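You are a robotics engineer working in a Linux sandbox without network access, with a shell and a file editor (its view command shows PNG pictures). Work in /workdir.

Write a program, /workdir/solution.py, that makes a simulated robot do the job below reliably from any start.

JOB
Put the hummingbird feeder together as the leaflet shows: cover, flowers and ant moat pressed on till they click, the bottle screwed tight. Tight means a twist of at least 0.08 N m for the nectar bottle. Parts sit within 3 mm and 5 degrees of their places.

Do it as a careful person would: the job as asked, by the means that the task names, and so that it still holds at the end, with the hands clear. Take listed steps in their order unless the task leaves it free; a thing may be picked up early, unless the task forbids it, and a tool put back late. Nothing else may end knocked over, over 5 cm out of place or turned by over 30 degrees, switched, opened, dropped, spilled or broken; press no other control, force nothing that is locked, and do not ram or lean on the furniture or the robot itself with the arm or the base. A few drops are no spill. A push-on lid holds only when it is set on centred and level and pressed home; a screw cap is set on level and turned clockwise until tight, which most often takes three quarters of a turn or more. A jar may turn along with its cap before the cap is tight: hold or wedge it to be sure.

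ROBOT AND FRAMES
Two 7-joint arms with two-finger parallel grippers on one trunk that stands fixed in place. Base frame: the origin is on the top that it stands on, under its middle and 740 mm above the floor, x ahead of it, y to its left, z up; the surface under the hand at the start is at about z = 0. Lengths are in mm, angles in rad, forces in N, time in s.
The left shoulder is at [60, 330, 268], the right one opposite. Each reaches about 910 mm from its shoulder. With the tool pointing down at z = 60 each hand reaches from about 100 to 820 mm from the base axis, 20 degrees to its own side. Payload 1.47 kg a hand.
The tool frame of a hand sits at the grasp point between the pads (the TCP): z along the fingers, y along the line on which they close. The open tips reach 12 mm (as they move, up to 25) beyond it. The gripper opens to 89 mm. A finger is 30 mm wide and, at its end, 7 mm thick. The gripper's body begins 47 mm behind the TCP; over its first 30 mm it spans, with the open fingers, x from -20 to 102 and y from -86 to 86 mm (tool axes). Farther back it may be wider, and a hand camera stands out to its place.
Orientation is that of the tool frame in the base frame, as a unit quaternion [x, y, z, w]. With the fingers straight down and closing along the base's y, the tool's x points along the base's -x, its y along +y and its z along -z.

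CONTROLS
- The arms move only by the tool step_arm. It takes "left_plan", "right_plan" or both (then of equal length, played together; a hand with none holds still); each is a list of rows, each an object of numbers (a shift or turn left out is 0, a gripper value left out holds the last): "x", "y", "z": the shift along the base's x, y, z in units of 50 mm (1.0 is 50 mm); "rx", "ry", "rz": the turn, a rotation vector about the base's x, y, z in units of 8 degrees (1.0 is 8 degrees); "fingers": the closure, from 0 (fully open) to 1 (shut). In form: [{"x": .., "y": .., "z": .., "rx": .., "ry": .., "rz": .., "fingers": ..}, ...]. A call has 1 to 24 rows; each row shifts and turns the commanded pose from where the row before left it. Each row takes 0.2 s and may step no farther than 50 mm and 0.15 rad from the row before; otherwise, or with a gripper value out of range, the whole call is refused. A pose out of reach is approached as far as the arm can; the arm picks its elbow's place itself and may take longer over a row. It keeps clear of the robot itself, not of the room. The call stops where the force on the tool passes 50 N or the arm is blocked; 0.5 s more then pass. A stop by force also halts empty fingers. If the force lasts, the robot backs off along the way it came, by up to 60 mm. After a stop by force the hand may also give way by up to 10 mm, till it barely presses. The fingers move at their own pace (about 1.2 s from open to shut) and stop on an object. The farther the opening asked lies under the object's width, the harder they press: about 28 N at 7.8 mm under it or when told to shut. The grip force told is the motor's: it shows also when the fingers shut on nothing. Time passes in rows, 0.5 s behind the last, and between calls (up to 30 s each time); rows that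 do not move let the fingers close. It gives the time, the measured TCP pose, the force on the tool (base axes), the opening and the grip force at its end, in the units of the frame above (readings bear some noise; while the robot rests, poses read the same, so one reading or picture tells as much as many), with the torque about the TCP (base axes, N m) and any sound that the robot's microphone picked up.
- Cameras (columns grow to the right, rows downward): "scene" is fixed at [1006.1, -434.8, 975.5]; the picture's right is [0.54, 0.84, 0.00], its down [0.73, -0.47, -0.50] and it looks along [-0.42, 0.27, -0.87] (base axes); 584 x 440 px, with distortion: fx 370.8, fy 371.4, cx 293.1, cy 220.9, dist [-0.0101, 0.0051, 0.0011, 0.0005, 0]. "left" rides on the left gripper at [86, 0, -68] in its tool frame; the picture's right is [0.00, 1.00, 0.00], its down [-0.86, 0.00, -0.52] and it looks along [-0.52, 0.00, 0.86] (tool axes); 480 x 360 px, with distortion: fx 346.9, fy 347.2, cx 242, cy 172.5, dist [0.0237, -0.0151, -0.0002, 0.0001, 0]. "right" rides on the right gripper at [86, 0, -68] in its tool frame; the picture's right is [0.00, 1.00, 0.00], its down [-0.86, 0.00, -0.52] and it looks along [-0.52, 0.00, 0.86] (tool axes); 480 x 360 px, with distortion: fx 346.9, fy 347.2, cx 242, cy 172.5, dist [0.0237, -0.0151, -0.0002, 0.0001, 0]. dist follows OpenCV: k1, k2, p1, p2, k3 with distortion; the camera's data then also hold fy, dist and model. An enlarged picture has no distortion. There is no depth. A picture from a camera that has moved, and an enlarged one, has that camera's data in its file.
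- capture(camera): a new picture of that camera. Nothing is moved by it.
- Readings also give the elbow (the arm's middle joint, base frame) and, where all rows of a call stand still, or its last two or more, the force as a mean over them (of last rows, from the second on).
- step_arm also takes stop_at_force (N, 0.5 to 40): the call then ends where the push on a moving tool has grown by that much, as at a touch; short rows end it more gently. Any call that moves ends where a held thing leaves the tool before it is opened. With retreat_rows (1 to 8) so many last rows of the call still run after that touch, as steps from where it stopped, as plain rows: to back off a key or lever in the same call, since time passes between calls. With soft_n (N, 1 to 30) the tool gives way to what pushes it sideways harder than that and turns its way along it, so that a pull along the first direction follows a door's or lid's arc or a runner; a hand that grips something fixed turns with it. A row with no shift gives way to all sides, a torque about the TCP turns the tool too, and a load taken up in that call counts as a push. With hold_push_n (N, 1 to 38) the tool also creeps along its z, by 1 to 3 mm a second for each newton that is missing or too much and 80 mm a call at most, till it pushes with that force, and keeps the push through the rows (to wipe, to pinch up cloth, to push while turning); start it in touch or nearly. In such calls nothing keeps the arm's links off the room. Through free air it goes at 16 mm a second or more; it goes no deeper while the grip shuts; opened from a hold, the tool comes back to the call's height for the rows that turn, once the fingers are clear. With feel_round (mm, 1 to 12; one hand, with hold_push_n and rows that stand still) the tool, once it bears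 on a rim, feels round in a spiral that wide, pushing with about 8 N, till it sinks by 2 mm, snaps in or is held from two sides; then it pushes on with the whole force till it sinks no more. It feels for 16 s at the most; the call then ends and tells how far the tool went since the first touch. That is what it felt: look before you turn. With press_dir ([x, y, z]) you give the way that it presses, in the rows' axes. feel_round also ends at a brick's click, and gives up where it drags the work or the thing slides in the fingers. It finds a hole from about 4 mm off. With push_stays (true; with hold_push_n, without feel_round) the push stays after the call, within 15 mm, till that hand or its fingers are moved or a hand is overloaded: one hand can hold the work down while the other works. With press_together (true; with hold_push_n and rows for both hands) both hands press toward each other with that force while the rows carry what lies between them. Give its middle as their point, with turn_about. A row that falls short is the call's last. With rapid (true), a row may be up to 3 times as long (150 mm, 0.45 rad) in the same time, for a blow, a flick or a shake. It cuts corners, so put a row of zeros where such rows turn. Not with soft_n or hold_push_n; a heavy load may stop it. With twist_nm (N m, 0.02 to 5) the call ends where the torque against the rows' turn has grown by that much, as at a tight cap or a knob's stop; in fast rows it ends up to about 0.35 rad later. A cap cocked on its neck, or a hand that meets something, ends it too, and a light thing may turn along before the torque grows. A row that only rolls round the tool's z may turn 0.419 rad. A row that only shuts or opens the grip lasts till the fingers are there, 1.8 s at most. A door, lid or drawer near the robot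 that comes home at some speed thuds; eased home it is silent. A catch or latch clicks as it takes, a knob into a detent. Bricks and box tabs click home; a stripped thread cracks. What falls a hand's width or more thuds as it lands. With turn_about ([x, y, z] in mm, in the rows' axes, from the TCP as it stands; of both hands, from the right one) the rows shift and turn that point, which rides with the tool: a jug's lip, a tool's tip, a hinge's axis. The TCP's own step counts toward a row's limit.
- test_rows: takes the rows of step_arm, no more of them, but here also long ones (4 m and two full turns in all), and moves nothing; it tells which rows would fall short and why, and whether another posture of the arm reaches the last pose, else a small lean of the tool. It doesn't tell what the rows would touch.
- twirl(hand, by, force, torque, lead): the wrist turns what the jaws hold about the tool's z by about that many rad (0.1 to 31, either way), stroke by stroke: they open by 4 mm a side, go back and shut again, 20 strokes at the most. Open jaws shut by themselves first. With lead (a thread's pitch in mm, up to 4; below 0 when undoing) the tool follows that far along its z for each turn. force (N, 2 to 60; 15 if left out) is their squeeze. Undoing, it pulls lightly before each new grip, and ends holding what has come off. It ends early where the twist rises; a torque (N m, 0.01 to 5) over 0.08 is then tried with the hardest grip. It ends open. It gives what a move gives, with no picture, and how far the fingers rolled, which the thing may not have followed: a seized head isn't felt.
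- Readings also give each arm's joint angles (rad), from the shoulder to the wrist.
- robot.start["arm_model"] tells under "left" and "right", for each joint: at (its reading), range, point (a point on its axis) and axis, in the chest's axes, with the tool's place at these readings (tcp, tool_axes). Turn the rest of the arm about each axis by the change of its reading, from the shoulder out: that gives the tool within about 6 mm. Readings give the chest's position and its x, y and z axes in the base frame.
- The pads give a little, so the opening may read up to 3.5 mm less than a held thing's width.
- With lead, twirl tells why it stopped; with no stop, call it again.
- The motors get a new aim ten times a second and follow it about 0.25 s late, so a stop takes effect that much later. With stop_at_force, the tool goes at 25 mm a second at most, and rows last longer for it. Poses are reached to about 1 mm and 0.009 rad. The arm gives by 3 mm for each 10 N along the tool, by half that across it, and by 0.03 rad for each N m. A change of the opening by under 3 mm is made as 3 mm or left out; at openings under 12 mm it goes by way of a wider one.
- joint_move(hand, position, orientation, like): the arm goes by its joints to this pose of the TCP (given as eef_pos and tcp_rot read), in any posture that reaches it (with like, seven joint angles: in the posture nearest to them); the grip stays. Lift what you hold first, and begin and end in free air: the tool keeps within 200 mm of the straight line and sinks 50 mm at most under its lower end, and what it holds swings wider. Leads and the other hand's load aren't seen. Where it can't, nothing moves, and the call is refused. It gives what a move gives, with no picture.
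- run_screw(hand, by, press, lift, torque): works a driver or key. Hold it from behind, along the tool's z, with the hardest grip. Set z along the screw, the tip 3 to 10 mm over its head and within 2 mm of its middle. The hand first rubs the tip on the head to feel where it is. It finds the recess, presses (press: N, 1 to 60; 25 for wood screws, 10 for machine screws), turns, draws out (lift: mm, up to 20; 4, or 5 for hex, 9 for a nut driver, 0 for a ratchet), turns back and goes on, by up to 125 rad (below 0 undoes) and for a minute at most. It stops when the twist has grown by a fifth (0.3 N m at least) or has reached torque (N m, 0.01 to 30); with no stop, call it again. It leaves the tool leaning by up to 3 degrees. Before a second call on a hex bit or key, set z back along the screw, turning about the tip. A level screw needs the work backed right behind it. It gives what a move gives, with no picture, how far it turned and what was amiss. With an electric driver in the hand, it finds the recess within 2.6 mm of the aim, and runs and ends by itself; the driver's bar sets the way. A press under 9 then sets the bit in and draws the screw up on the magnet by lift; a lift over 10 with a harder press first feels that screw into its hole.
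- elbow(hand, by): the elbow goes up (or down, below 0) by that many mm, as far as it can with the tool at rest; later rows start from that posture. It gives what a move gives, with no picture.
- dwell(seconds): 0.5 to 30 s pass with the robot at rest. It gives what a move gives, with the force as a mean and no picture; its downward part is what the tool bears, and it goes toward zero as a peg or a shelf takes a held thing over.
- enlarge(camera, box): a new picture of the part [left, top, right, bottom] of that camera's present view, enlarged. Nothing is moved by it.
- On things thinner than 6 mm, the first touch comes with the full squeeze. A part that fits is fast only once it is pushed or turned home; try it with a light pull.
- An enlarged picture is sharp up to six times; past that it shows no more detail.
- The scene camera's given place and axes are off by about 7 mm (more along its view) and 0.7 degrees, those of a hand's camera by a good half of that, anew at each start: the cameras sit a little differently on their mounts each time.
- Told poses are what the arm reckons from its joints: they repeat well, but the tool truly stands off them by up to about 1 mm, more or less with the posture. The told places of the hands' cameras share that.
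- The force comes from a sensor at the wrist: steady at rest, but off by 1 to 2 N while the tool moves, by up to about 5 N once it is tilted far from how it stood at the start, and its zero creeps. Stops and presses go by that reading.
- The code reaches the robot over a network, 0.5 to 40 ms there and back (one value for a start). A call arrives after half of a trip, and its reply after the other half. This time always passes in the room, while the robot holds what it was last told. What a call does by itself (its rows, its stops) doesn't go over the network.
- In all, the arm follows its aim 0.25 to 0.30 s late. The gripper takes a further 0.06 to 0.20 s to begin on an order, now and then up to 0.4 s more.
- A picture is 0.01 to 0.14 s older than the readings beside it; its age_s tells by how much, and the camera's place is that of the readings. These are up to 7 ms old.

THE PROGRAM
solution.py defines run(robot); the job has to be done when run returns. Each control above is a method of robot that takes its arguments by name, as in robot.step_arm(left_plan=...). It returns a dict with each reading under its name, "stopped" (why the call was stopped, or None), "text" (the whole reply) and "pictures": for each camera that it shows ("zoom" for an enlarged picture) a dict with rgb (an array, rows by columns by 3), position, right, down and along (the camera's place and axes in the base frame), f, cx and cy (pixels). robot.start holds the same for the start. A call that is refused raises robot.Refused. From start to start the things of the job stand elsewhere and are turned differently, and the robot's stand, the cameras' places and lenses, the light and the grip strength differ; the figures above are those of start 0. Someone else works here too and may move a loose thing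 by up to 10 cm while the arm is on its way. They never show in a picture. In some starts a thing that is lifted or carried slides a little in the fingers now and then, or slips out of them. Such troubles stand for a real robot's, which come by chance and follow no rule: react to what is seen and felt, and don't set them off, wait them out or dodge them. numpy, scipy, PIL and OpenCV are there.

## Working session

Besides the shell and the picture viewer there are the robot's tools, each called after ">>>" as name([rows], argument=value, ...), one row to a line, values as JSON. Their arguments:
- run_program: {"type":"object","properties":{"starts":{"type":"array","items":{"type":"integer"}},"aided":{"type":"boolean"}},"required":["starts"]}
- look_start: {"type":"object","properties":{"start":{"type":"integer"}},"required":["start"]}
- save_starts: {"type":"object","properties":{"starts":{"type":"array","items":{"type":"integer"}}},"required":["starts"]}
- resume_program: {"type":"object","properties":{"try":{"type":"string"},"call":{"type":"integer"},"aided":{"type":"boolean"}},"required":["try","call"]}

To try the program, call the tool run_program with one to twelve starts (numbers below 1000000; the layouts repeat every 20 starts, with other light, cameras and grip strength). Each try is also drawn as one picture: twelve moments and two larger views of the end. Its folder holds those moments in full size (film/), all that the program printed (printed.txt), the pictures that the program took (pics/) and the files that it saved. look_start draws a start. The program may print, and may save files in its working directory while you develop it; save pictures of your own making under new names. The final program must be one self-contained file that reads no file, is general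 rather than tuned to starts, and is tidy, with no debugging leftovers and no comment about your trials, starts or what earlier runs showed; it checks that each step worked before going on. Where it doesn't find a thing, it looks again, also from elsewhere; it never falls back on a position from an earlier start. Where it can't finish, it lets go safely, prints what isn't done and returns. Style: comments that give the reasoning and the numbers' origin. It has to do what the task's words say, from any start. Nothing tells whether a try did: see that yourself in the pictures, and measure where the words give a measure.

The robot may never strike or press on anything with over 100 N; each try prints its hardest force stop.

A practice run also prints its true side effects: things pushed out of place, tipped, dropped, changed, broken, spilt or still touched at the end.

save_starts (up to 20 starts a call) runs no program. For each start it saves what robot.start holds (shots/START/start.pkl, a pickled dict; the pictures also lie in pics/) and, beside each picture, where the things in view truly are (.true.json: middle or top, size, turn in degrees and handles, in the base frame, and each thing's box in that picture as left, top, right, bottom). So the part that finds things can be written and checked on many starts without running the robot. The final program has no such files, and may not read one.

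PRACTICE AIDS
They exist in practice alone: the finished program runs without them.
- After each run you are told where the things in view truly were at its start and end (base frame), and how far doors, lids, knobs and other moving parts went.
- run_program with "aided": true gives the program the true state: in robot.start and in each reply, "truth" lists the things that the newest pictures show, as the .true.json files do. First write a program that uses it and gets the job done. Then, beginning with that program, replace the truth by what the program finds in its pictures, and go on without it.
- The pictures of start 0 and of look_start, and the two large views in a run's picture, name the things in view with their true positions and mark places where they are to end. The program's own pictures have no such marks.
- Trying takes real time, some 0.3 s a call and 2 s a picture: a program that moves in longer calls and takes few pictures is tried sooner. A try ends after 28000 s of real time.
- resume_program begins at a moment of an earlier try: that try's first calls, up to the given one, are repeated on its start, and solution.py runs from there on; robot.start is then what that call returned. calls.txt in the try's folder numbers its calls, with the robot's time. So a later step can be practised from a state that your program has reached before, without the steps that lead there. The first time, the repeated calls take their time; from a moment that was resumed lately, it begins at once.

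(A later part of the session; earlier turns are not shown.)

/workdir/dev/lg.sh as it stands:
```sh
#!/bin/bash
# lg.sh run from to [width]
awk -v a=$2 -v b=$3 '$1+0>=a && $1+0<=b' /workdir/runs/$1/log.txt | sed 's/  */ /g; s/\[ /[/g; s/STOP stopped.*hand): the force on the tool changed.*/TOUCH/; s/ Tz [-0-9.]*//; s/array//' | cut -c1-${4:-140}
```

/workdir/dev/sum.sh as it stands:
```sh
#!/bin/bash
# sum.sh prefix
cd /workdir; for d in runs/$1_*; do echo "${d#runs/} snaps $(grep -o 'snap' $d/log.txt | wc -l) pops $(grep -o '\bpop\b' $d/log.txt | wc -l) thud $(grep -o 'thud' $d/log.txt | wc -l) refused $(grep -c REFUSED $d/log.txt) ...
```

```bash
cd /workdir; dev/sum.sh 035; dev/lg.sh 035_start1003 195 390 175 | grep -v dwell
```

```text
035_start1000 snaps 6 pops 0 thud 0 refused 4 low 0 tamp 2 Tz 0.19 430.4 END cpu 38 MB 282
035_start1001 snaps 6 pops 0 thud 0 refused 0 low 0 tamp 0 Tz 0.19 358.1 END cpu 29 MB 309
035_start1003 snaps 4 pops 0 thud 0 refused 2 low 32 tamp 0  748.8 END cpu 152 MB 408
035_start1010 snaps 6 pops 0 thud 0 refused 2 low 1 tamp 0 Tz 0.16 335.1 END cpu 27 MB 292
035_start1011 snaps 6 pops 0 thud 0 refused 24 low 4 tamp 2 Tz 0.17 381.9 END cpu 32 MB 290
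035_start1012 snaps 6 pops 0 thud 0 refused 0 low 2 tamp 0 Tz 0.17 397.6 END cpu 33 MB 308
035_start1013 snaps 6 pops 0 thud 0 refused 0 low 1 tamp 0 Tz 0.23 380.4 END cpu 31 MB 287
035_start1014 snaps 6 pops 0 thud 0 refused 0 low 3 tamp 0 Tz 0.19 409.2 END cpu 35 MB 286
035_start1015 snaps 6 pops 0 thud 0 refused 0 low 0 tamp 0 Tz 0.18 359.2 END cpu 29 MB 288
035_start1016 snaps 6 pops 0 thud 0 refused 3 low 2 tamp 0 Tz 0.18 451.1 END cpu 52 MB 327
035_start1018 snaps 6 pops 0 thud 0 refused 0 low 1 tamp 0 Tz 0.18 391.0 END cpu 36 MB 287
035_start1019 snaps 6 pops 0 thud 0 refused 10 low 1 tamp 0 Tz 0.25 404.2 END cpu 35 MB 287
195.7 #172 joint_move<leg<reach l [15.2 -130.5 88.3] tilt 27 F [-0.5 -0.2 -0.1] w 24.8 q7 -1.34 
195.7 SEE identify flower v51 [-33.6 -160.8 12.2] tilt 0.0 low -0.2 share 0.92 err [0.4 0.2 -0.8] tilt 0 
195.7 SEE refine_board board v52 [109.8 -106. 27.4] tilt 0.1 low -0.2 share 0.87 err [-0.2 2. -0.6] tilt 0 
195.7 BOARD [109.8 -106. 27.4] 0
195.7 PLAN flower ('left', 'grip 1', ([328.2, -224.5, 45. ]), 0.0, True) cpu 0.8
198.5 #175 fingers<pick<bring l [15.1 -130.5 88.3] tilt 27 F [-0.3 -0.2 0.2] w 24.8 q7 -1.34 
199.9 #176 joint_move<leg<reach l [-20.1 -156.3 94.6] tilt 14 F [-0.3 0.3 -0.1] w 24.8 q7 -1.72 
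199.9 SEE confirm flower v53 [-34.1 -161.1 12.2] tilt 0.0 low -0.2 share 1.00 err [-0.1 -0.1 -0.8] tilt 0 
200.8 #178 line<pick<bring l [-22.2 -156.3 84.2] tilt 14 F [-0.1 0.2 -0.2] w 24.8 q7 -1.67 
203.1 #179 feel<pick<bring l [-32.6 -161.1 41.1] tilt 14 F [-0.5 0. 0. ] w 24.8 q7 -1.66 
204.4 #180 fingers<pick<bring l [-32.7 -161. 41.1] tilt 14 F [-0.3 0.1 -0.1] w 13.6 q7 -1.66 
205.5 #181 line<lift<pick l [-32.8 -160.1 95.9] tilt 14 F [-0.1 0.1 -0.2] w 13.6 q7 -1.72 
205.5 HAND flower v54 d [-0.9 0.1 0.2] [0.1 -0.4 -0.3] share 0.87 err [-0.4 -0.2 -1.2] tilt 1 
209.5 #183 joint_move<leg<reach l [143.8 -97.6 126.8] tilt 9 F [6. 1.4 0.8] w 0.0 q7 -1.63 STOP stopped (left hand): the held thing left the tool; the commanded pose is now th
209.5 PRINT the flowers: the left arm was stopped: stopped (left hand): the held thing left the tool; the commanded pose is now the measured one
210.9 #184 fingers<release<recover l [131.6 -100. 126.6] tilt 9 F [-0.1 0.1 -0.2] w 24.8 q7 -1.62 
211.8 #185 line<release<recover l [150.8 -91.4 181. ] tilt 9 F [-0.2 -0.2 -0.3] w 24.8 q7 -1.62 
213.2 #186 joint_move<leg<reach l [154.6 -173.5 97.1] tilt 13 F [-0.5 0.3 -0.2] w 24.8 q7 -1.58 
213.2 SEE identify flower v55 [179.7 -188.4 11.8] tilt 118.1 low -0.9 share 0.92 err [-0.3 0.6 0.8] tilt 124 
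213.2 PLAN flower None cpu 0.1
213.2 PLAN flower ('left', 'grip 23', ([220., -210., 0.]), None, False) cpu 1.9
217.2 #188 fingers<pick<move l [154.6 -173.6 97.1] tilt 13 F [-0.6 0.2 -0.1] w 40.8 q7 -1.58 
218.5 #189 joint_move<leg<reach l [184.9 -182.1 89.9] tilt 6 F [-0.4 0.1 -0.3] w 40.8 q7 -2.05 
218.5 SEE confirm flower v56 [180.5 -187.4 12.6] tilt 118.0 low -0.0 share 1.00 err [0.5 1.6 1.6] tilt 124 
219.4 #191 line<pick<move l [185.4 -181.8 81.4] tilt 6 F [-0.2 0. -0.1] w 40.8 q7 -2.09 
221.8 #192 feel<pick<move l [181.9 -185.6 35.5] tilt 6 F [-0.2 -0.2 -0.1] w 40.8 q7 -2.09 
223.1 #193 fingers<pick<move l [182.2 -185.6 35.5] tilt 6 F [-0.1 0.1 -0.1] w 28.8 q7 -2.09 
224.3 #194 line<lift<pick l [181.6 -184.9 91.4] tilt 6 F [-0.2 0. -0.2] w 28.8 q7 -2.12 
224.3 HAND flower v57 d [-1.3 -0.1 1.7] [0. -0.1 -0.4] share 0.79 err [0.4 0.5 -0.1] tilt 124 
226.7 #196 joint_move<leg<reach l [223.9 -210.7 72.2] tilt 6 F [-0.2 0.2 -0.3] w 0.0 q7 -1.27 STOP stopped (left hand): the held thing left the tool; the commanded pose is now
226.7 PRINT the flowers: the left arm was stopped: stopped (left hand): the held thing left the tool; the commanded pose is now the measured one
228.0 #197 fingers<release<recover l [223.9 -210.7 72.2] tilt 6 F [-0.2 0.1 -0.2] w 41.2 q7 -1.27 
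228.9 #198 line<release<recover l [229.7 -209.7 126.4] tilt 6 F [-0.3 0.3 -0.5] w 41.2 q7 -1.27 
230.5 #199 joint_move<leg<reach l [149.7 -97.6 113.9] tilt 1 F [0.1 0.2 -0.4] w 41.2 q7 -1.40 
230.5 SEE identify flower v58 [85. -58.6 12.4] tilt 0.0 low 0.0 share -0.04 err [-44. 131.4 -0.6] tilt 0 LOW
233.7 #201 joint_move<leg<reach l [394.6 -261.9 187.1] tilt 1 F [-0.3 0. -0.1] w 41.2 q7 -0.02 
233.7 SEE identify ring v59 [373. -223.2 27.3] tilt 0.1 low 18.2 share 0.90 err [-1. -0.2 -0.7] tilt 0 
233.7 SEE follow cover v60 [373.9 -224.4 45.1] tilt 0.0 low 30.1 share 0.95 err [-0.1 -1.4 0.1] tilt 0 
235.7 #204 joint_move<leg<reach l [242.9 -154.8 277.5] tilt 1 F [0. 0.2 -0.4] w 40.8 q7 -0.70 
235.7 SPOT flower [134.5 -192.1 12.3] v61
237.3 #206 joint_move<leg<reach l [175.8 -216.1 88.6] tilt 27 F [-0.2 -0.1 -0.3] w 41.2 q7 -0.61 
237.3 SEE identify flower v62 [129.4 -191. 12.1] tilt 0.0 low -0.2 share 0.92 err [0.4 -1. -0.9] tilt 0 
237.3 PLAN flower ('left', 'grip 3', ([331. , -224.7, 45. ]), 0.0, True) cpu 0.1
239.4 #208 fingers<pick<bring l [175.6 -215.9 87.9] tilt 27 F [0.2 -0.3 -0.2] w 25.2 q7 -0.61 
240.7 #209 joint_move<leg<reach l [158.7 -194. 90.3] tilt 29 F [-0.3 -0.2 -0.2] w 25.2 q7 -0.84 
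240.7 SEE confirm flower v63 [129.4 -190.6 12.2] tilt 0.0 low -0.2 share 0.99 err [0.4 -0.6 -0.8] tilt 0 
241.6 #211 line<pick<bring l [154. -194.1 81.6] tilt 29 F [-0.1 -0.3 -0.1] w 25.2 q7 -0.83 
243.9 #212 feel<pick<bring l [131.9 -191.1 42.8] tilt 29 F [0.2 -0.2 -0.2] w 25.2 q7 -0.81 
245.1 #213 fingers<pick<bring l [131.7 -190.9 42.5] tilt 29 F [-0.1 0. -0.1] w 13.6 q7 -0.82 
246.1 #214 line<lift<pick l [132. -190.8 97.2] tilt 29 F [0. 0.2 -0.7] w 13.6 q7 -0.87 
246.1 HAND flower v64 d [-0.9 -0. 0.4] [0. -0.1 -0.1] share 0.75 err [0.4 0.1 -1. ] tilt 1 
247.5 #216 joint_move<leg<reach l [334. -223.5 121.3] tilt 28 F [-0.2 0.1 -0.3] w 13.6 q7 -1.12 
247.5 HAND flower v65 d [-1. 0.1 0.5] [0. -0.1 -0.3] share 0.65 err [-0.3 -1. -0.5] tilt 1 
247.5 SEE follow cover v66 [374.6 -223.4 44.8] tilt 0.0 low 29.8 share 1.00 err [0.6 -0.4 -0.2] tilt 0 
249.9 #220 feel<lower<insert l [335.1 -221.7 109.8] tilt 28 F [-0.1 -0.3 0. ] w 13.6 q7 -1.10 
250.9 #221 feel<lower<insert l [335.1 -222.1 101.4] tilt 29 F [-0.2 0.3 -0.5] w 13.6 q7 -1.09 
252.3 #222 feel<lower<insert l [334. -222.4 88.6] tilt 28 F [-0.1 -0.2 0.8] w 13.6 q7 -1.08 TOUCH
253.0 #223 line<shift<press l [334.7 -222.8 88.6] tilt 29 F [-1. 1.3 4.9] w 13.6 q7 -1.08 
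253.8 #224 line<shift<press l [334.7 -223.1 88.4] tilt 29 F [-1.8 1.8 9.1] w 13.6 q7 -1.08 
254.5 #225 line<shift<press l [334.3 -223.2 87.5] tilt 28 F [-1.3 2. 12.1] w 13.6 q7 -1.08 heard: snap
255.3 #226 line<shift<press l [334.5 -223.3 87.6] tilt 29 F [0. -0.3 0.6] w 13.6 q7 -1.08 
256.4 #227 fingers<release<click_in l [334.5 -223.3 87.5] tilt 29 F [-0.2 0. -0.2] w 24.4 q7 -1.08 
257.3 #228 line<release<click_in l [359.2 -212.4 135.2] tilt 28 F [0. -0.4 -0.2] w 24.4 q7 -1.10 
258.7 #229 joint_move<leg<reach l [224.7 -213.6 102.4] tilt 1 F [-0.1 0.4 -0.4] w 24.4 q7 -0.79 
258.7 SEE identify flower v67 [163.3 -214.2 12.4] tilt 180.0 low 0.0 share -0.06 err [27.3 134.8 0.4] tilt 41 LOW
261.5 #231 joint_move<leg<reach l [397.6 -263.5 187.5] tilt 1 F [0. 0.5 -0.6] w 24.4 q7 -0.01 
261.5 SEE identify ring v68 [374. -223.4 27.3] tilt 0.1 low 18.2 share 0.92 err [-1. 0.6 -0.7] tilt 0 
261.5 SEE follow cover v69 [375.2 -224.6 45.2] tilt 0.0 low 30.2 share 0.94 err [0.2 -0.6 0.2] tilt 0 
264.3 #234 joint_move<leg<reach l [319. -153.6 277.5] tilt 1 F [-0.1 0.4 -0.3] w 24.4 q7 -1.61 
264.3 SPOT flower None v70
266.6 #236 joint_move<leg<reach l [240.5 -247.6 297.2] tilt 16 F [-0.4 -0.2 -0.5] w 24.4 q7 -0.28 
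266.6 SPOT flower [137.9 -345. 12.3] v71
269.1 #238 joint_move<leg<reach l [216.6 -299.8 162.3] tilt 13 F [-0.1 0.3 0. ] w 24.4 q7 -1.67 
269.1 SEE identify flower v72 [136.9 -348.3 12.5] tilt 41.4 low 0.1 share 0.99 err [0.9 0.7 0.5] tilt 41 
269.1 PLAN flower None cpu 0.2
269.1 PLAN flower None cpu 0.8
272.6 #240 joint_move<leg<leg l [490.4 113.1 423.3] tilt 7 F [-0.2 0.2 -0.5] w 24.4 q7 -2.17 
275.1 #241 joint_move<leg<leg l [250.3 420.6 557.1] tilt 0 F [-0.1 0.4 -0.6] w 24.4 q7 -2.68 
276.4 #242 joint_move<leg<reach r [270.4 -329.4 598.3] tilt 0 F [0. -0.1 -0.3] w 24.4 q7 0.00 
277.4 #243 joint_move<leg<reach r [270.5 -329.8 558.2] tilt 0 F [0.1 0.2 -0.3] w 24.4 q7 0.00 
277.4 PLAN flower None cpu 0.9
279.6 #244 joint_move<leg<reach r [249. -421.7 597.9] tilt 0 F [-0.2 0.1 -0.5] w 24.4 q7 -0.44 
280.6 #245 joint_move<leg<reach r [249.6 -421.4 557.6] tilt 0 F [0. 0.1 -0.2] w 24.4 q7 -0.43 
280.6 PLAN flower None cpu 0.8
280.6 PRINT the flowers: no hand gets at the flower
283.3 #246 joint_move<leg<leg l [494.1 112.4 421.7] tilt 7 F [-0.4 0.2 0. ] w 24.4 q7 -2.18 
285.9 #247 joint_move<leg<leg l [216.5 -303.2 162.3] tilt 13 F [-0.5 0.3 -0.5] w 24.4 q7 -1.68 
285.9 SEE identify flower v73 [136.5 -348.6 12.5] tilt 41.3 low 0.1 share 0.99 err [0.5 0.4 0.5] tilt 41 
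285.9 PLAN flower None cpu 0.2
285.9 PLAN flower None cpu 0.8
289.5 #249 joint_move<leg<leg l [492.8 113. 423.2] tilt 7 F [-0.4 0.6 -0.5] w 24.4 q7 -2.18 
291.2 #250 joint_move<leg<leg l [249.5 422.3 558.7] tilt 0 F [-0.4 0.5 0.3] w 24.4 q7 -2.68 
292.4 #251 joint_move<leg<reach r [269.7 -329.8 598.3] tilt 0 F [0.3 0.1 -0.5] w 24.4 q7 0.00 
293.4 #252 joint_move<leg<reach r [270.4 -330.1 557.7] tilt 0 F [-0.1 0.2 -0.2] w 24.4 q7 0.00 
293.4 PLAN flower None cpu 0.9
296.2 #253 joint_move<leg<reach r [190.7 -495.1 598.2] tilt 0 F [0.2 0. -0.4] w 24.4 q7 -0.89 
297.2 #254 joint_move<leg<reach r [190.9 -494.9 558.1] tilt 0 F [0.1 0. -0.2] w 24.4 q7 -0.90 
297.2 PLAN flower None cpu 0.8
299.2 #255 fingers<sweep<nudge l [249.7 421.9 558.4] tilt 0 F [-0.3 0.3 -0.1] w 0.0 q7 -2.68 
300.3 #256 joint_move<leg<reach l [249.7 421.9 558.4] tilt 0 F [-0.2 0.4 0. ] w 0.0 q7 -2.68 
301.6 #257 fingers<sweep<nudge r [190.9 -494.8 558.2] tilt 0 F [0. 0.1 -0.3] w 0.0 q7 -0.90 
301.6 PRINT the flowers: no hand gets at the flower
304.4 #258 joint_move<leg<reach r [177.2 -372.8 87.4] tilt 27 F [0.5 2.5 -0.2] w 0.0 q7 -0.16 
304.4 SEE identify flower v74 [137.3 -349.9 12.4] tilt 0.0 low 0.1 share 0.50 err [1.3 -0.9 0.4] tilt 41 LOW
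308.1 #260 joint_move<leg<reach r [372.3 -219.5 194. ] tilt 16 F [0.1 1.3 -0.2] w 0.0 q7 -2.06 
308.1 SEE identify ring v75 [373.1 -223.4 27.2] tilt 0.0 low 18.1 share 1.00 err [-1.9 0.6 -0.8] tilt 0 
308.1 SEE follow cover v76 [373.5 -223.3 45.1] tilt 0.1 low 30.0 share 0.98 err [-1.5 0.7 0.1] tilt 0 
310.6 #263 joint_move<leg<reach r [297.8 -391.9 506.9] tilt 13 F [0.2 0.4 -0.1] w 0.0 q7 -1.27 
312.4 #264 joint_move<leg<reach r [193.7 -447.7 277.2] tilt 1 F [-0.3 0.2 -0.3] w 0.0 q7 -0.47 
312.4 SPOT flower [142.5 -350.6 12.3] v77
314.4 #266 joint_move<leg<reach r [183.8 -374. 86.9] tilt 27 F [0.4 2.3 0. ] w 0.0 q7 -0.15 
314.4 SEE identify flower v78 [139.9 -348. 12.5] tilt 42.7 low -0.4 share 0.74 err [3.9 1. 0.5] tilt 41 
314.4 PLAN flower None cpu 0.2
314.4 PLAN flower None cpu 1.0
319.0 #268 joint_move<leg<reach r [270.1 -329.5 558.2] tilt 0 F [-0.2 0.5 -0.6] w 0.0 q7 0.00 
319.0 PLAN flower None cpu 0.9
321.7 #269 joint_move<leg<reach r [190.4 -494.5 558.1] tilt 0 F [-0.2 0.5 -0.3] w 0.0 q7 0.16 
321.7 PLAN flower None cpu 0.9
324.7 #270 joint_move<leg<reach r [397.2 -263.1 296.7] tilt 1 F [0. 0.2 -0.5] w 0.0 q7 1.26 
325.8 #271 joint_move<leg<reach r [397. -263.4 187.5] tilt 1 F [-0.3 0.3 -0.3] w 0.0 q7 1.27 
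325.8 SEE identify ring v79 [375.3 -222.5 27.3] tilt 0.0 low 18.2 share 0.94 err [0.3 1.5 -0.7] tilt 0 
325.8 SEE follow cover v80 [376.5 -224.1 45. ] tilt 0.0 low 30.0 share 0.93 err [1.5 -0.1 0. ] tilt 0 
328.0 #274 fingers<sweep<shove r [396.9 -263.4 187.4] tilt 1 F [0. 0.1 -0.4] w 88.4 q7 1.27 
329.7 #275 joint_move<leg<reach r [337. -319.4 97. ] tilt 0 F [0. 0.4 -0.3] w 88.4 q7 1.99 
332.4 #276 feel<sweep<shove r [337.3 -319.5 41.4] tilt 0 F [-0.2 0.2 -0.2] w 88.4 q7 1.99 
336.6 #277 feel<sweep<shove r [371.9 -235.9 42.5] tilt 0 F [-0.1 -0.1 -0.4] w 88.4 q7 2.23 
337.5 #278 line<shift<sweep r [368.2 -244.3 97.6] tilt 0 F [0.2 0.5 -0.3] w 88.4 q7 2.18 
338.6 #279 joint_move<leg<reach r [365. -223.1 171.2] tilt 13 F [0.1 0.7 -0.1] w 88.4 q7 2.18 
338.6 SEE identify ring v81 [408.2 -149.2 27.3] tilt 0.0 low 18.2 share 0.78 err [1.2 -0.2 -0.7] tilt 0 
338.6 SEE follow cover v82 [407. -150.6 44.9] tilt 0.0 low 29.8 share 0.97 err [0. -0.6 -0.1] tilt 0 
341.9 #282 joint_move<leg<reach r [181.2 -372.2 87.4] tilt 27 F [0.6 2.6 -0.4] w 88.4 q7 0.07 
341.9 SEE identify flower v83 [138.1 -347. 12.6] tilt 41.4 low 0.3 share 0.48 err [2.1 2. 0.6] tilt 41 LOW
344.6 #284 joint_move<leg<reach r [410.2 -145.6 193.8] tilt 15 F [0.3 0.7 0. ] w 88.4 q7 -0.79 
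344.6 SEE identify ring v84 [406.5 -146.9 27.2] tilt 0.0 low 18.0 share 1.00 err [-0.5 2.1 -0.8] tilt 0 
344.6 SEE follow cover v85 [406. -147.7 45.1] tilt 0.1 low 30.0 share 0.99 err [-1. 2.3 0.1] tilt 0 
346.4 #287 joint_move<leg<reach r [294.8 -258.2 240.7] tilt 13 F [0. 0.6 -0.7] w 88.4 q7 -0.18 
346.4 SPOT flower [141.9 -342. 12.3] v86
347.8 #289 joint_move<leg<reach r [189.4 -342. 87.2] tilt 27 F [0.5 1.7 -0.3] w 88.4 q7 -0.04 
347.8 SEE identify flower v87 [136.5 -348.1 11.7] tilt 42.1 low -0.6 share 0.81 err [0.5 0.9 -0.3] tilt 41 
347.8 PLAN flower None cpu 0.2
347.8 PLAN flower None cpu 0.7
351.9 #291 joint_move<leg<reach r [269.9 -329.9 558.2] tilt 0 F [0.5 0.5 -0.9] w 88.4 q7 -0.00 
351.9 PLAN flower None cpu 0.8
354.5 #292 joint_move<leg<reach r [190.1 -495.3 557.8] tilt 0 F [0. 0.4 -0.4] w 88.4 q7 0.16 
354.5 PLAN flower None cpu 0.8
356.1 #293 fingers<sweep<nudge l [249.7 421.9 558.4] tilt 0 F [-0.5 0.1 0. ] w 0.0 q7 -2.68 
357.2 #294 joint_move<leg<reach l [249.7 421.9 558.4] tilt 0 F [-0.4 0. -0.1] w 0.0 q7 -2.68 
359.1 #295 fingers<sweep<nudge r [190.4 -495. 557.6] tilt 0 F [-0.2 0.5 -0.3] w 0.0 q7 0.16 
359.1 PRINT the flowers: no hand gets at the flower
361.8 #296 joint_move<leg<reach r [178. -371.9 126.9] tilt 27 F [0.3 2.4 -0.1] w 0.0 q7 0.08 
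362.8 #297 joint_move<leg<reach r [177.7 -372.7 86.8] tilt 28 F [0.5 2.6 -0.2] w 0.0 q7 0.07 
362.8 SEE identify flower v88 [137.4 -347.3 11.9] tilt 123.6 low 0.1 share 0.54 err [1.4 1.7 -0.1] tilt 41 LOW
366.0 #299 joint_move<leg<reach r [429.8 -187.8 187. ] tilt 1 F [-0.4 0.2 -0.4] w 0.0 q7 1.43 
366.0 SEE identify ring v89 [408.2 -147.6 27.4] tilt 0.0 low 18.2 share 0.89 err [1.2 1.4 -0.6] tilt 0 
366.0 SEE follow cover v90 [408. -149.8 45. ] tilt 0.0 low 30.0 share 0.98 err [1. 0.2 0. ] tilt 0 
368.5 #302 joint_move<leg<reach r [291.7 -438.3 240.7] tilt 13 F [0.2 1.4 -0.4] w 0.0 q7 0.07 
368.5 SPOT flower [146.5 -350.1 12.3] v91
370.1 #304 joint_move<leg<reach r [169.9 -391.1 87. ] tilt 27 F [0.8 2.5 0. ] w 0.0 q7 0.23 
370.1 SEE identify flower v92 [139.5 -351.7 12.4] tilt 180.0 low 0.0 share 0.48 err [3.5 -2.7 0.4] tilt 41 LOW
372.9 #306 joint_move<leg<reach r [291.5 -258.1 240.8] tilt 13 F [-0.5 0.4 -0.7] w 0.0 q7 -0.17 
372.9 SPOT flower [142.5 -342.1 12.3] v93
374.5 #308 joint_move<leg<reach r [183.5 -318.5 86.8] tilt 27 F [-0.2 1. -0.8] w 0.0 q7 -0.17 
374.5 SEE identify flower v94 [136.3 -347.4 12.4] tilt 41.3 low -0.2 share 0.90 err [0.3 1.6 0.4] tilt 41 
374.5 PLAN flower None cpu 0.2
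374.5 PLAN flower None cpu 0.7
378.6 #310 joint_move<leg<reach r [269.9 -330.4 558.4] tilt 0 F [0.2 0.3 -0.6] w 0.0 q7 0.00 
378.6 PLAN flower None cpu 0.8
381.3 #311 joint_move<leg<reach r [190.4 -494.7 557.6] tilt 0 F [-0.1 0.2 -0.1] w 0.0 q7 0.16 
381.3 PLAN flower None cpu 0.8
382.9 #312 fingers<sweep<nudge l [249.7 421.9 558.4] tilt 0 F [-0.3 0. -0.3] w 0.0 q7 -2.68 
384.0 #313 joint_move<leg<reach l [249.7 421.9 558.4] tilt 0 F [-0.4 0. -0.4] w 0.0 q7 -2.68 
384.8 #314 fingers<sweep<nudge r [190.6 -494.7 557.6] tilt 0 F [0.1 0.3 -0.1] w 0.0 q7 0.16 
384.8 PRINT the flowers: no hand gets at the flower
387.5 #315 joint_move<leg<reach r [178. -371. 127.1] tilt 27 F [0.6 2.6 -0.1] w 0.0 q7 0.08 
388.4 #316 joint_move<leg<reach r [177.8 -371.7 87.5] tilt 27 F [0.3 2.7 -0.4] w 0.0 q7 0.07 
388.4 SEE identify flower v95 [138.9 -346.7 11.9] tilt 123.6 low -0.3 share 0.54 err [2.9 2.3 -0.1] tilt 41 LOW
```

```bash
cd /workdir && cat build.sh && cp dev/final_033.py solution.py && md5sum solution.py && wc -l solution.py src/* && diff -r src dev/src_033 && echo same
```

```text
#!/bin/bash
# build.sh [extra.py ...]: solution.py = src/*.py + extras
cd /workdir && cat src/*.py "$@" > solution.py && python3 -m py_compile solution.py
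a6a4afd532d8f50da81f4a1419363981  solution.py
  2632 solution.py
   107 src/10_base.py
   332 src/20_arm.py
   143 src/30_view.py
   122 src/32_shapes.py
   141 src/33_kinds.py
   142 src/34_fit.py
   306 src/36_find.py
   295 src/40_rig.py
   366 src/50_table.py
   678 src/60_job.py
  5264 total
same
```

```bash
cd /workdir && sed -n 1,360p src/60_job.py
```

```text
# ---------------------------------------------------------------- the job

LIFT = 55.0  # takes a part over the others, which stand up to 56 mm high
HOVER = 25.0  # how far over the feeder a part waits while both are measured
TRIES = 8  # for each step: enough to make room, to lay the part anew, and for several mishaps


@dataclass
class Held:
    part: Part
    hand: str
    grip: Grip
    width: float  # what the jaws read when they had shut on it
    origin: tuple  # the tool's pose then

    def __post_init__(self):
        self.pose = compose(invert(self.origin), self.part.pose)  # the part's, in the tool frame
        self.gripped = self.pose  # kept till it slides, so that small errors of sight don't add up


@dataclass
class Target:
    """Somewhere to put a part: a seat in the feeder, or else a place on the table."""
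    place: np.ndarray
    tilt: float = 0.0  # None for as it lay
    cost: float = 0.0
    seat: np.ndarray = None
    awkward: tuple = (0,) * len(COMPASS)  # what it costs later if its top points each of those ways


def pick_ways(part, grip, pose=None):
    """Ways in to the part and up with it, and their costs: the jaws had best close level, and
    otherwise than in an earlier try."""
    grasps = grip.on(pose or part.pose)
    ways = [[drawn_back(grasp, part.kind.back), grasp, shifted(grasp, LIFT * Z)] for grasp in grasps]
    tried = [sum(length(turn_between(grasp[1], each)) < 0.4 for each in part.taken_from) for grasp in grasps]
    return ways, np.array([1.5 * abs(grasp[1][2, 1]) for grasp in grasps]) + 0.7 * np.array(tried)


def put_rotations(held, tilt):
    """The rotations in which a held part can be put down at a tilt, or without one as it lay."""
    if tilt is None:
        return [turn(yaw * Z) @ held.origin[1] @ held.pose[1] for yaw in around(16)]
    axis = held.pose[1][:, 2]
    across = unit(np.cross(Y, axis))
    jaws_level = np.c_[across, np.cross(axis, across), axis].T @ held.pose[1]
    return [rotation @ jaws_level for each in {tilt, -tilt} for rotation in leaning(each, around(16))]


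def put_ways(held, targets):
    """Ways down to the targets with a held part and back without it, and their costs."""
    kind, gripper, ways, costs = held.part.kind, hand_balls(held.grip.opening), [], []
    for target in targets:
        for rotation in put_rotations(held, target.tilt):
            resting = kind.shape.standing(rotation, target.place, target.place[2])
            tool = compose(resting, invert(held.pose))
            # Where the fingers would meet the table first, the part drops the last few mm.
            lowest = (tool[0][2] + gripper[:, :3] @ tool[1][2] - gripper[:, 3]).min()
            drop = np.clip(1.5 - lowest, 0, 6)
            tool = shifted(tool, drop * Z)
            ways.append([shifted(tool, (kind.entry + HOVER) * Z), tool, drawn_back(tool, kind.back)])
            lean = COMPASS @ rotation[:, 2]
            costs.append(target.cost + 0.1 * drop + lean.max() * target.awkward[lean.argmax()])
    return ways, np.array(costs)


def sweep_way(start, shift):
    """Down to a pose, along the table and up again."""
    return [shifted(start, by) for by in (LIFT * Z, 0 * Z, shift / 2, shift, shift + LIFT * Z)]


def nudge_ways(table, flower):
    """Ways for the shut fingers to push a flower, upright or leaning, and their costs. They start
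    33 mm before its middle, clear of the petals, and stay 3 mm over what it lies on."""
    fingers, ways, costs = fingers_shape(0).points - tip_reach(0) * Z, [], []
    place = vec(*flower.place[:2], flower.shape.lowest(flower.pose))
    ends = sum(table.spot_costs(place + far * COMPASS, flower, 60) for far in (35, 70))
    for (way, cost), back, aside, roll in product(zip(COMPASS, ends), (0, 0.45, 0.9), (0, 0.4, -0.4),
                                                  around(4)):
        rotation = turn(azimuth(way) * Z) @ turn(aside * X) @ turn(-back * Y) @ turn(roll * Z) @ DOWN
        tips = place - 33 * way - 22 * aside * np.cross(Z, way) + (3 - (fingers @ rotation[2]).min()) * Z
        ways.append(sweep_way((tips - tip_reach(0) * rotation[:, 2], rotation), 80 * way))
        costs.append(cost + back + abs(aside))
    return ways, np.array(costs)


class Job:
    """The steps of the leaflet. Each is a method that says whether it is done, and is called again
    till it is, so that after any mishap the work goes on from what is then seen."""

    def __init__(self, robot):
        self.rig = Rig(robot)
        self.table = Table(self.rig)
        self.held = None
        self.home = set()  # the parts that have clicked or are tight

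    def run(self):
        """Goes through the steps as far as they work, clears the hands and tells what is not done."""
        table = self.table
        steps = [('finding the parts', self.find_parts, 1),
                 ('the ring', self.lay_ring, 1),
                 ('the cover', lambda: self.click_in([table.cover]), 1),
                 ('the flowers', self.add_flowers, 3),
                 ('the bottle', self.screw_in, 1),
                 ('the ant moat', lambda: self.click_in([table.moat]), 1)]
        while steps and self.persist(*steps[0]):
            del steps[0]
        self.persist('clearing the hands', self.clear_hands, 1)
        undone = [step[0] for step in steps] + ['a part that came loose again'] * (self.loose_fits() > 0)
        print('Not done: ' + ', '.join(undone) if undone else 'The feeder is assembled.')

    def persist(self, name, step, patience):
        """Calls a step till it is done. A fit or a plan that breaks down is one more mishap."""
        mishap = False
        for _ in range(TRIES * patience):
            try:
                if mishap:
                    self.recover()
                    mishap = False
                if step():
                    return True
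            except (Failed, self.rig.robot.Refused, ValueError, IndexError, cv2.error) as why:
                print(f'{name}: {why}')
                mishap = True
        return False

    # ------------------------------------------------------------ the steps

    def find_parts(self):
        """Lifts both hands over the leaflet's height first, as its place is not known yet."""
        for hand in HANDS:
            height = self.rig.pose(hand)[0][2]
            if height < 325:
                self.rig.shift(hand, (330 - height) * Z)
        self.table.take_stock()
        return True

    def lay_ring(self):
        """Stands the basin where both hands can work on it, with 120 mm of room for the ring and the
        fingers, and lays the ring over it."""
        table = self.table
        basin, ring = table.basin, table.ring
        if basin not in table.mounted:
            table.locate(basin)
            here = basin.pose[0] * (1, 1, 0)
            site, cost = table.free_spot(basin, here, 120)
            cramped = table.spot_costs(here[None], basin, 120, [ring])[0] > cost + 1
            if cramped and self.move(basin, site):
                return False
            table.frame = here, np.eye(3)
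            table.mount(basin, np.zeros(3))
        table.locate(ring)
        # The ring gives no click. It is on when it is seen to lie level on the basin's flange, within
        # less than the 3 mm and 5 degrees that are asked. Lying so, the basin's wall centres it.
        seat = table.seats(ring)[0]
        off = ring.pose[0] - table.place_of(seat)
        if abs(off[2]) < 2 and length(off[:2]) < 12 and tilt_of(ring.pose) < 0.03:
            table.mount(ring, seat)
            table.note(ring, ring.pose, ring.view)
            return True
        if self.bring(ring):
            self.release()
            table.unmount(ring)
        return False

    def add_flowers(self):
        """A bottle that lies on the drying board rolls far at the least jolt, so it is laid on the
        table before the flowers are taken from round it. Flat on the table, it keeps its middle
        22 mm or more from the board."""
        table, bottle = self.table, self.table.bottle
        if bottle.tries < 3 and bottle.pose is not None and table.board in table.neighbours(bottle, 15):
            bottle.tries += 1
            table.locate(bottle)
            self.move(bottle, self.handy_spot(bottle, bottle.place))
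        return self.click_in(table.flowers)

    def click_in(self, parts):
        """Gets one more of the parts home, and says whether that was the last."""
        table = self.table
        part = min((each for each in parts if each not in self.home),
                   key=lambda each: (each not in table.mounted, each.pose is None, each.tries))
        part.tries += 1
        if part not in table.mounted:
            self.find(part)
            if not self.bring(part):
                return False
            self.press(self.held.hand, part)
            self.release()
        if self.loose_fits(part):
            self.tamp(part)
        if not self.rig.clicked:
            table.unmount(part)
            raise Failed(f'the {part.name} does not click')
        self.settle(part)
        if self.home.issuperset(parts):
            self.mend()
        return self.home.issuperset(parts)

    def loose_fits(self, *joining):
        """How many clicks are still to be heard, of the parts that were home and of any more."""
        return max(sum(bool(part.kind.tamp) for part in self.home.union(joining)) - self.rig.fits, 0)

    def mend(self):
        """If something was heard to pop apart, presses one part after the other till it clicks."""
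        for part in list(self.table.mounted):
            if part.kind.tamp and self.loose_fits():
                try:
                    self.tamp(part)
                except Failed:
                    self.recover()

    def screw_in(self):
        """Stands the bottle in the cover's boss, takes it anew from above and turns it tight."""
        table = self.table
        if table.bottle not in table.mounted:
            table.locate(table.bottle)
            if not self.bring(table.bottle):
                return False
            self.release()
        self.screw(table.bottle)
        self.settle(table.bottle)
        return True

    def clear_hands(self):
        self.recover()
        for hand in sorted(HANDS, key=lambda each: each in self.rig.parked):
            self.rig.park(hand)
        return True

    def settle(self, part):
        """Records a part as fully home."""
        self.table.mount(part, self.table.mounted[part] * (1, 1, 0) + part.kind.seat * Z)
        self.home.add(part)

    # ------------------------------------------------------------ taking and putting down

    def pick_space(self, part, hand, grip, planning=False):
        """The room for taking a part, of which only the snags count as in the way."""
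        at, rotation = part.pose
        snags = [(*(at + rotation @ (x, y, 0))[:2], radius, at[2] + top)
                 for x, y, radius, top in part.kind.snags]
        return self.rig.space(hand, grip.opening, [part], np.reshape(snags, (-1, 4)), planning=planning)

    def plan(self, part, targets):
        """The hand, grip and target that cost least from taking a part to putting it, or None."""
        options = [(grip.cost + 0.4 * rank + part.misses.count((hand, grip)), hand, grip, target)
                   for rank, hand in enumerate(self.rig.free_hands(part.place))
                   for grip in part.kind.grips for target in targets
                   if grip.seats or target.seat is None]
        best, least, picks = None, np.inf, {}
        for cost, hand, grip, target in sorted(options, key=lambda each: each[0] + each[3].cost):
            if cost + target.cost + 0.3 > least:
                break  # no later option can be much better
            if (hand, grip) not in picks:
                ways, costs = pick_ways(part, grip)
                space = self.pick_space(part, hand, grip, planning=True)
                costs = costs + space.postures(ways, least_gap=0.5)[0]
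                grasp = ways[costs.argmin()][1]
                picks[hand, grip] = costs.min(), Held(part, hand, grip, grip.width, grasp)
            taking, held = picks[hand, grip]
            if cost + target.cost + taking + 0.3 < least:
                ways, costs = put_ways(held, [target])
                space = self.rig.space(hand, grip.opening, [part], planning=True)
                cost += taking + (space.postures(ways, least_gap=0.5)[0] + costs).min()
                if cost < least:
                    best, least = (hand, grip, target), cost
        return best

    def rests(self, part, place):
        """Targets on the table. With its top toward the robot a part is the easier to take again."""
        awkward = 0.5 + 0.5 * COMPASS @ unit(place)
        if part is self.table.bottle:
            awkward += self.retaking_costs(part, place)
        return [Target(place, tilt, 3 * rank, awkward=awkward)
                for rank, tilt in enumerate((*part.kind.lay, None))]

    def retaking_costs(self, bottle, place):
        """Few grips bring the bottle into the feeder, so they are tried out for each way in which it
        can be laid. As it may roll a little, the neighbouring ways count too."""
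        costs = np.full(len(COMPASS), 8.0)
        poses = [BOTTLE.standing(each, place) for each in leaning(np.pi / 2, around(len(COMPASS), np.pi))]
        for hand, grip in product(HANDS, (grip for grip in bottle.kind.grips if grip.seats)):
            ways = [way for pose in poses for way in pick_ways(bottle, grip, pose)[0]]
            space = self.rig.space(hand, grip.opening, [bottle], loaded=False, planning=True)
            taking = space.postures(ways, least_gap=3)[0]
            costs = np.minimum(costs, taking.reshape(len(poses), -1).min(1))
        return (np.roll(costs, 1) + 2 * costs + np.roll(costs, -1)) / 4

    def handy_spot(self, part, near):
        """A free place for a part, with 45 mm for an open finger all round it."""
        return self.table.free_spot(part, near, part.shape.size / 2 + 45)[0]

    def bring(self, part):
        """Takes a part into its seat and keeps hold of it there. If no grip allows that, it is only
        laid down more handily or given more room, and the answer is False."""
        table = self.table
        if part.failures < 3:
            seats = [Target(table.place_of(seat), seat=seat) for seat in table.seats(part)]
            plan = self.plan(part, seats)
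            if plan is not None:
                self.pick(part, *plan[:2])
                self.insert(plan[2].seat)
                return True
            if self.move(part, self.handy_spot(part, part.place)):
                return False
        part.failures = 0
        self.make_room(part)
        return False

    def move(self, part, place):
        """Lays a part down at a place on the table. False if no hand can."""
        targets = self.rests(part, place)
        plan = self.plan(part, targets)
        if plan is not None:
            self.pick(part, *plan[:2])
            self.put_down(targets)
            part.laid_at.append(place)
        return plan is not None

    def pick(self, part, hand, grip):
        """Takes a part and lifts it. It is looked at once more from the last stop, as it may have been
        moved meanwhile, and the last of the way goes by touch. The jaws' reading tells a miss."""
        rig, table = self.rig, self.table
        rig.use(hand)
        rig.fingers(hand, grip.opening)
        part.misses.append((hand, grip))  # if it is needed again, this grip did not do
        part.failures += 1
        choice = rig.reach(hand, *pick_ways(part, grip), self.pick_space(part, hand, grip), 0.5)
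        part.taken_from.append(rig.pose(hand)[1])
        if not table.confirm(part, hand):
            part.doubt('is no longer as it was')
        way = pick_ways(part, grip)[0][choice]
        if np.isinf(self.pick_space(part, hand, grip).postures([way], least_gap=-2)[0][0]):
            raise Failed(f'the {part.name} has shifted too far for this grip')
        grasp = way[1]
        rig.line(hand, drawn_back(grasp, part.kind.back - 10))
        if rig.feel(hand, grasp, 5) > 3:
            raise Failed(f'the fingers met something on their way to the {part.name}')
        rig.fingers(hand, 0)
        width = rig.width(hand)
        if not 0.6 * grip.width < width < grip.width + 4:
            rig.fingers(hand, grip.opening)
            raise Failed(f'the fingers missed the {part.name}')
        # Along the tool's y the jaws have centred the part, whatever the arm missed by.
        missed = (rig.pose(hand)[0] - grasp[0]) @ grasp[1] * (1, 0, 1)
        self.held = Held(part, hand, grip, width, shifted(grasp, grasp[1] @ missed))
        table.note(part, None)
        self.note_load()
        self.lift()
        self.look_in_hand()
        part.failures = 0

    def lift(self):
        """Straight up, or from under an overhang first out sideways, just off the table."""
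        rig, hand = self.rig, self.held.hand
        at, rotation = rig.pose(hand)
        space = rig.space(hand)
        shifts = np.vstack([reach * COMPASS for reach in (0, 40, 80, 120)])
```

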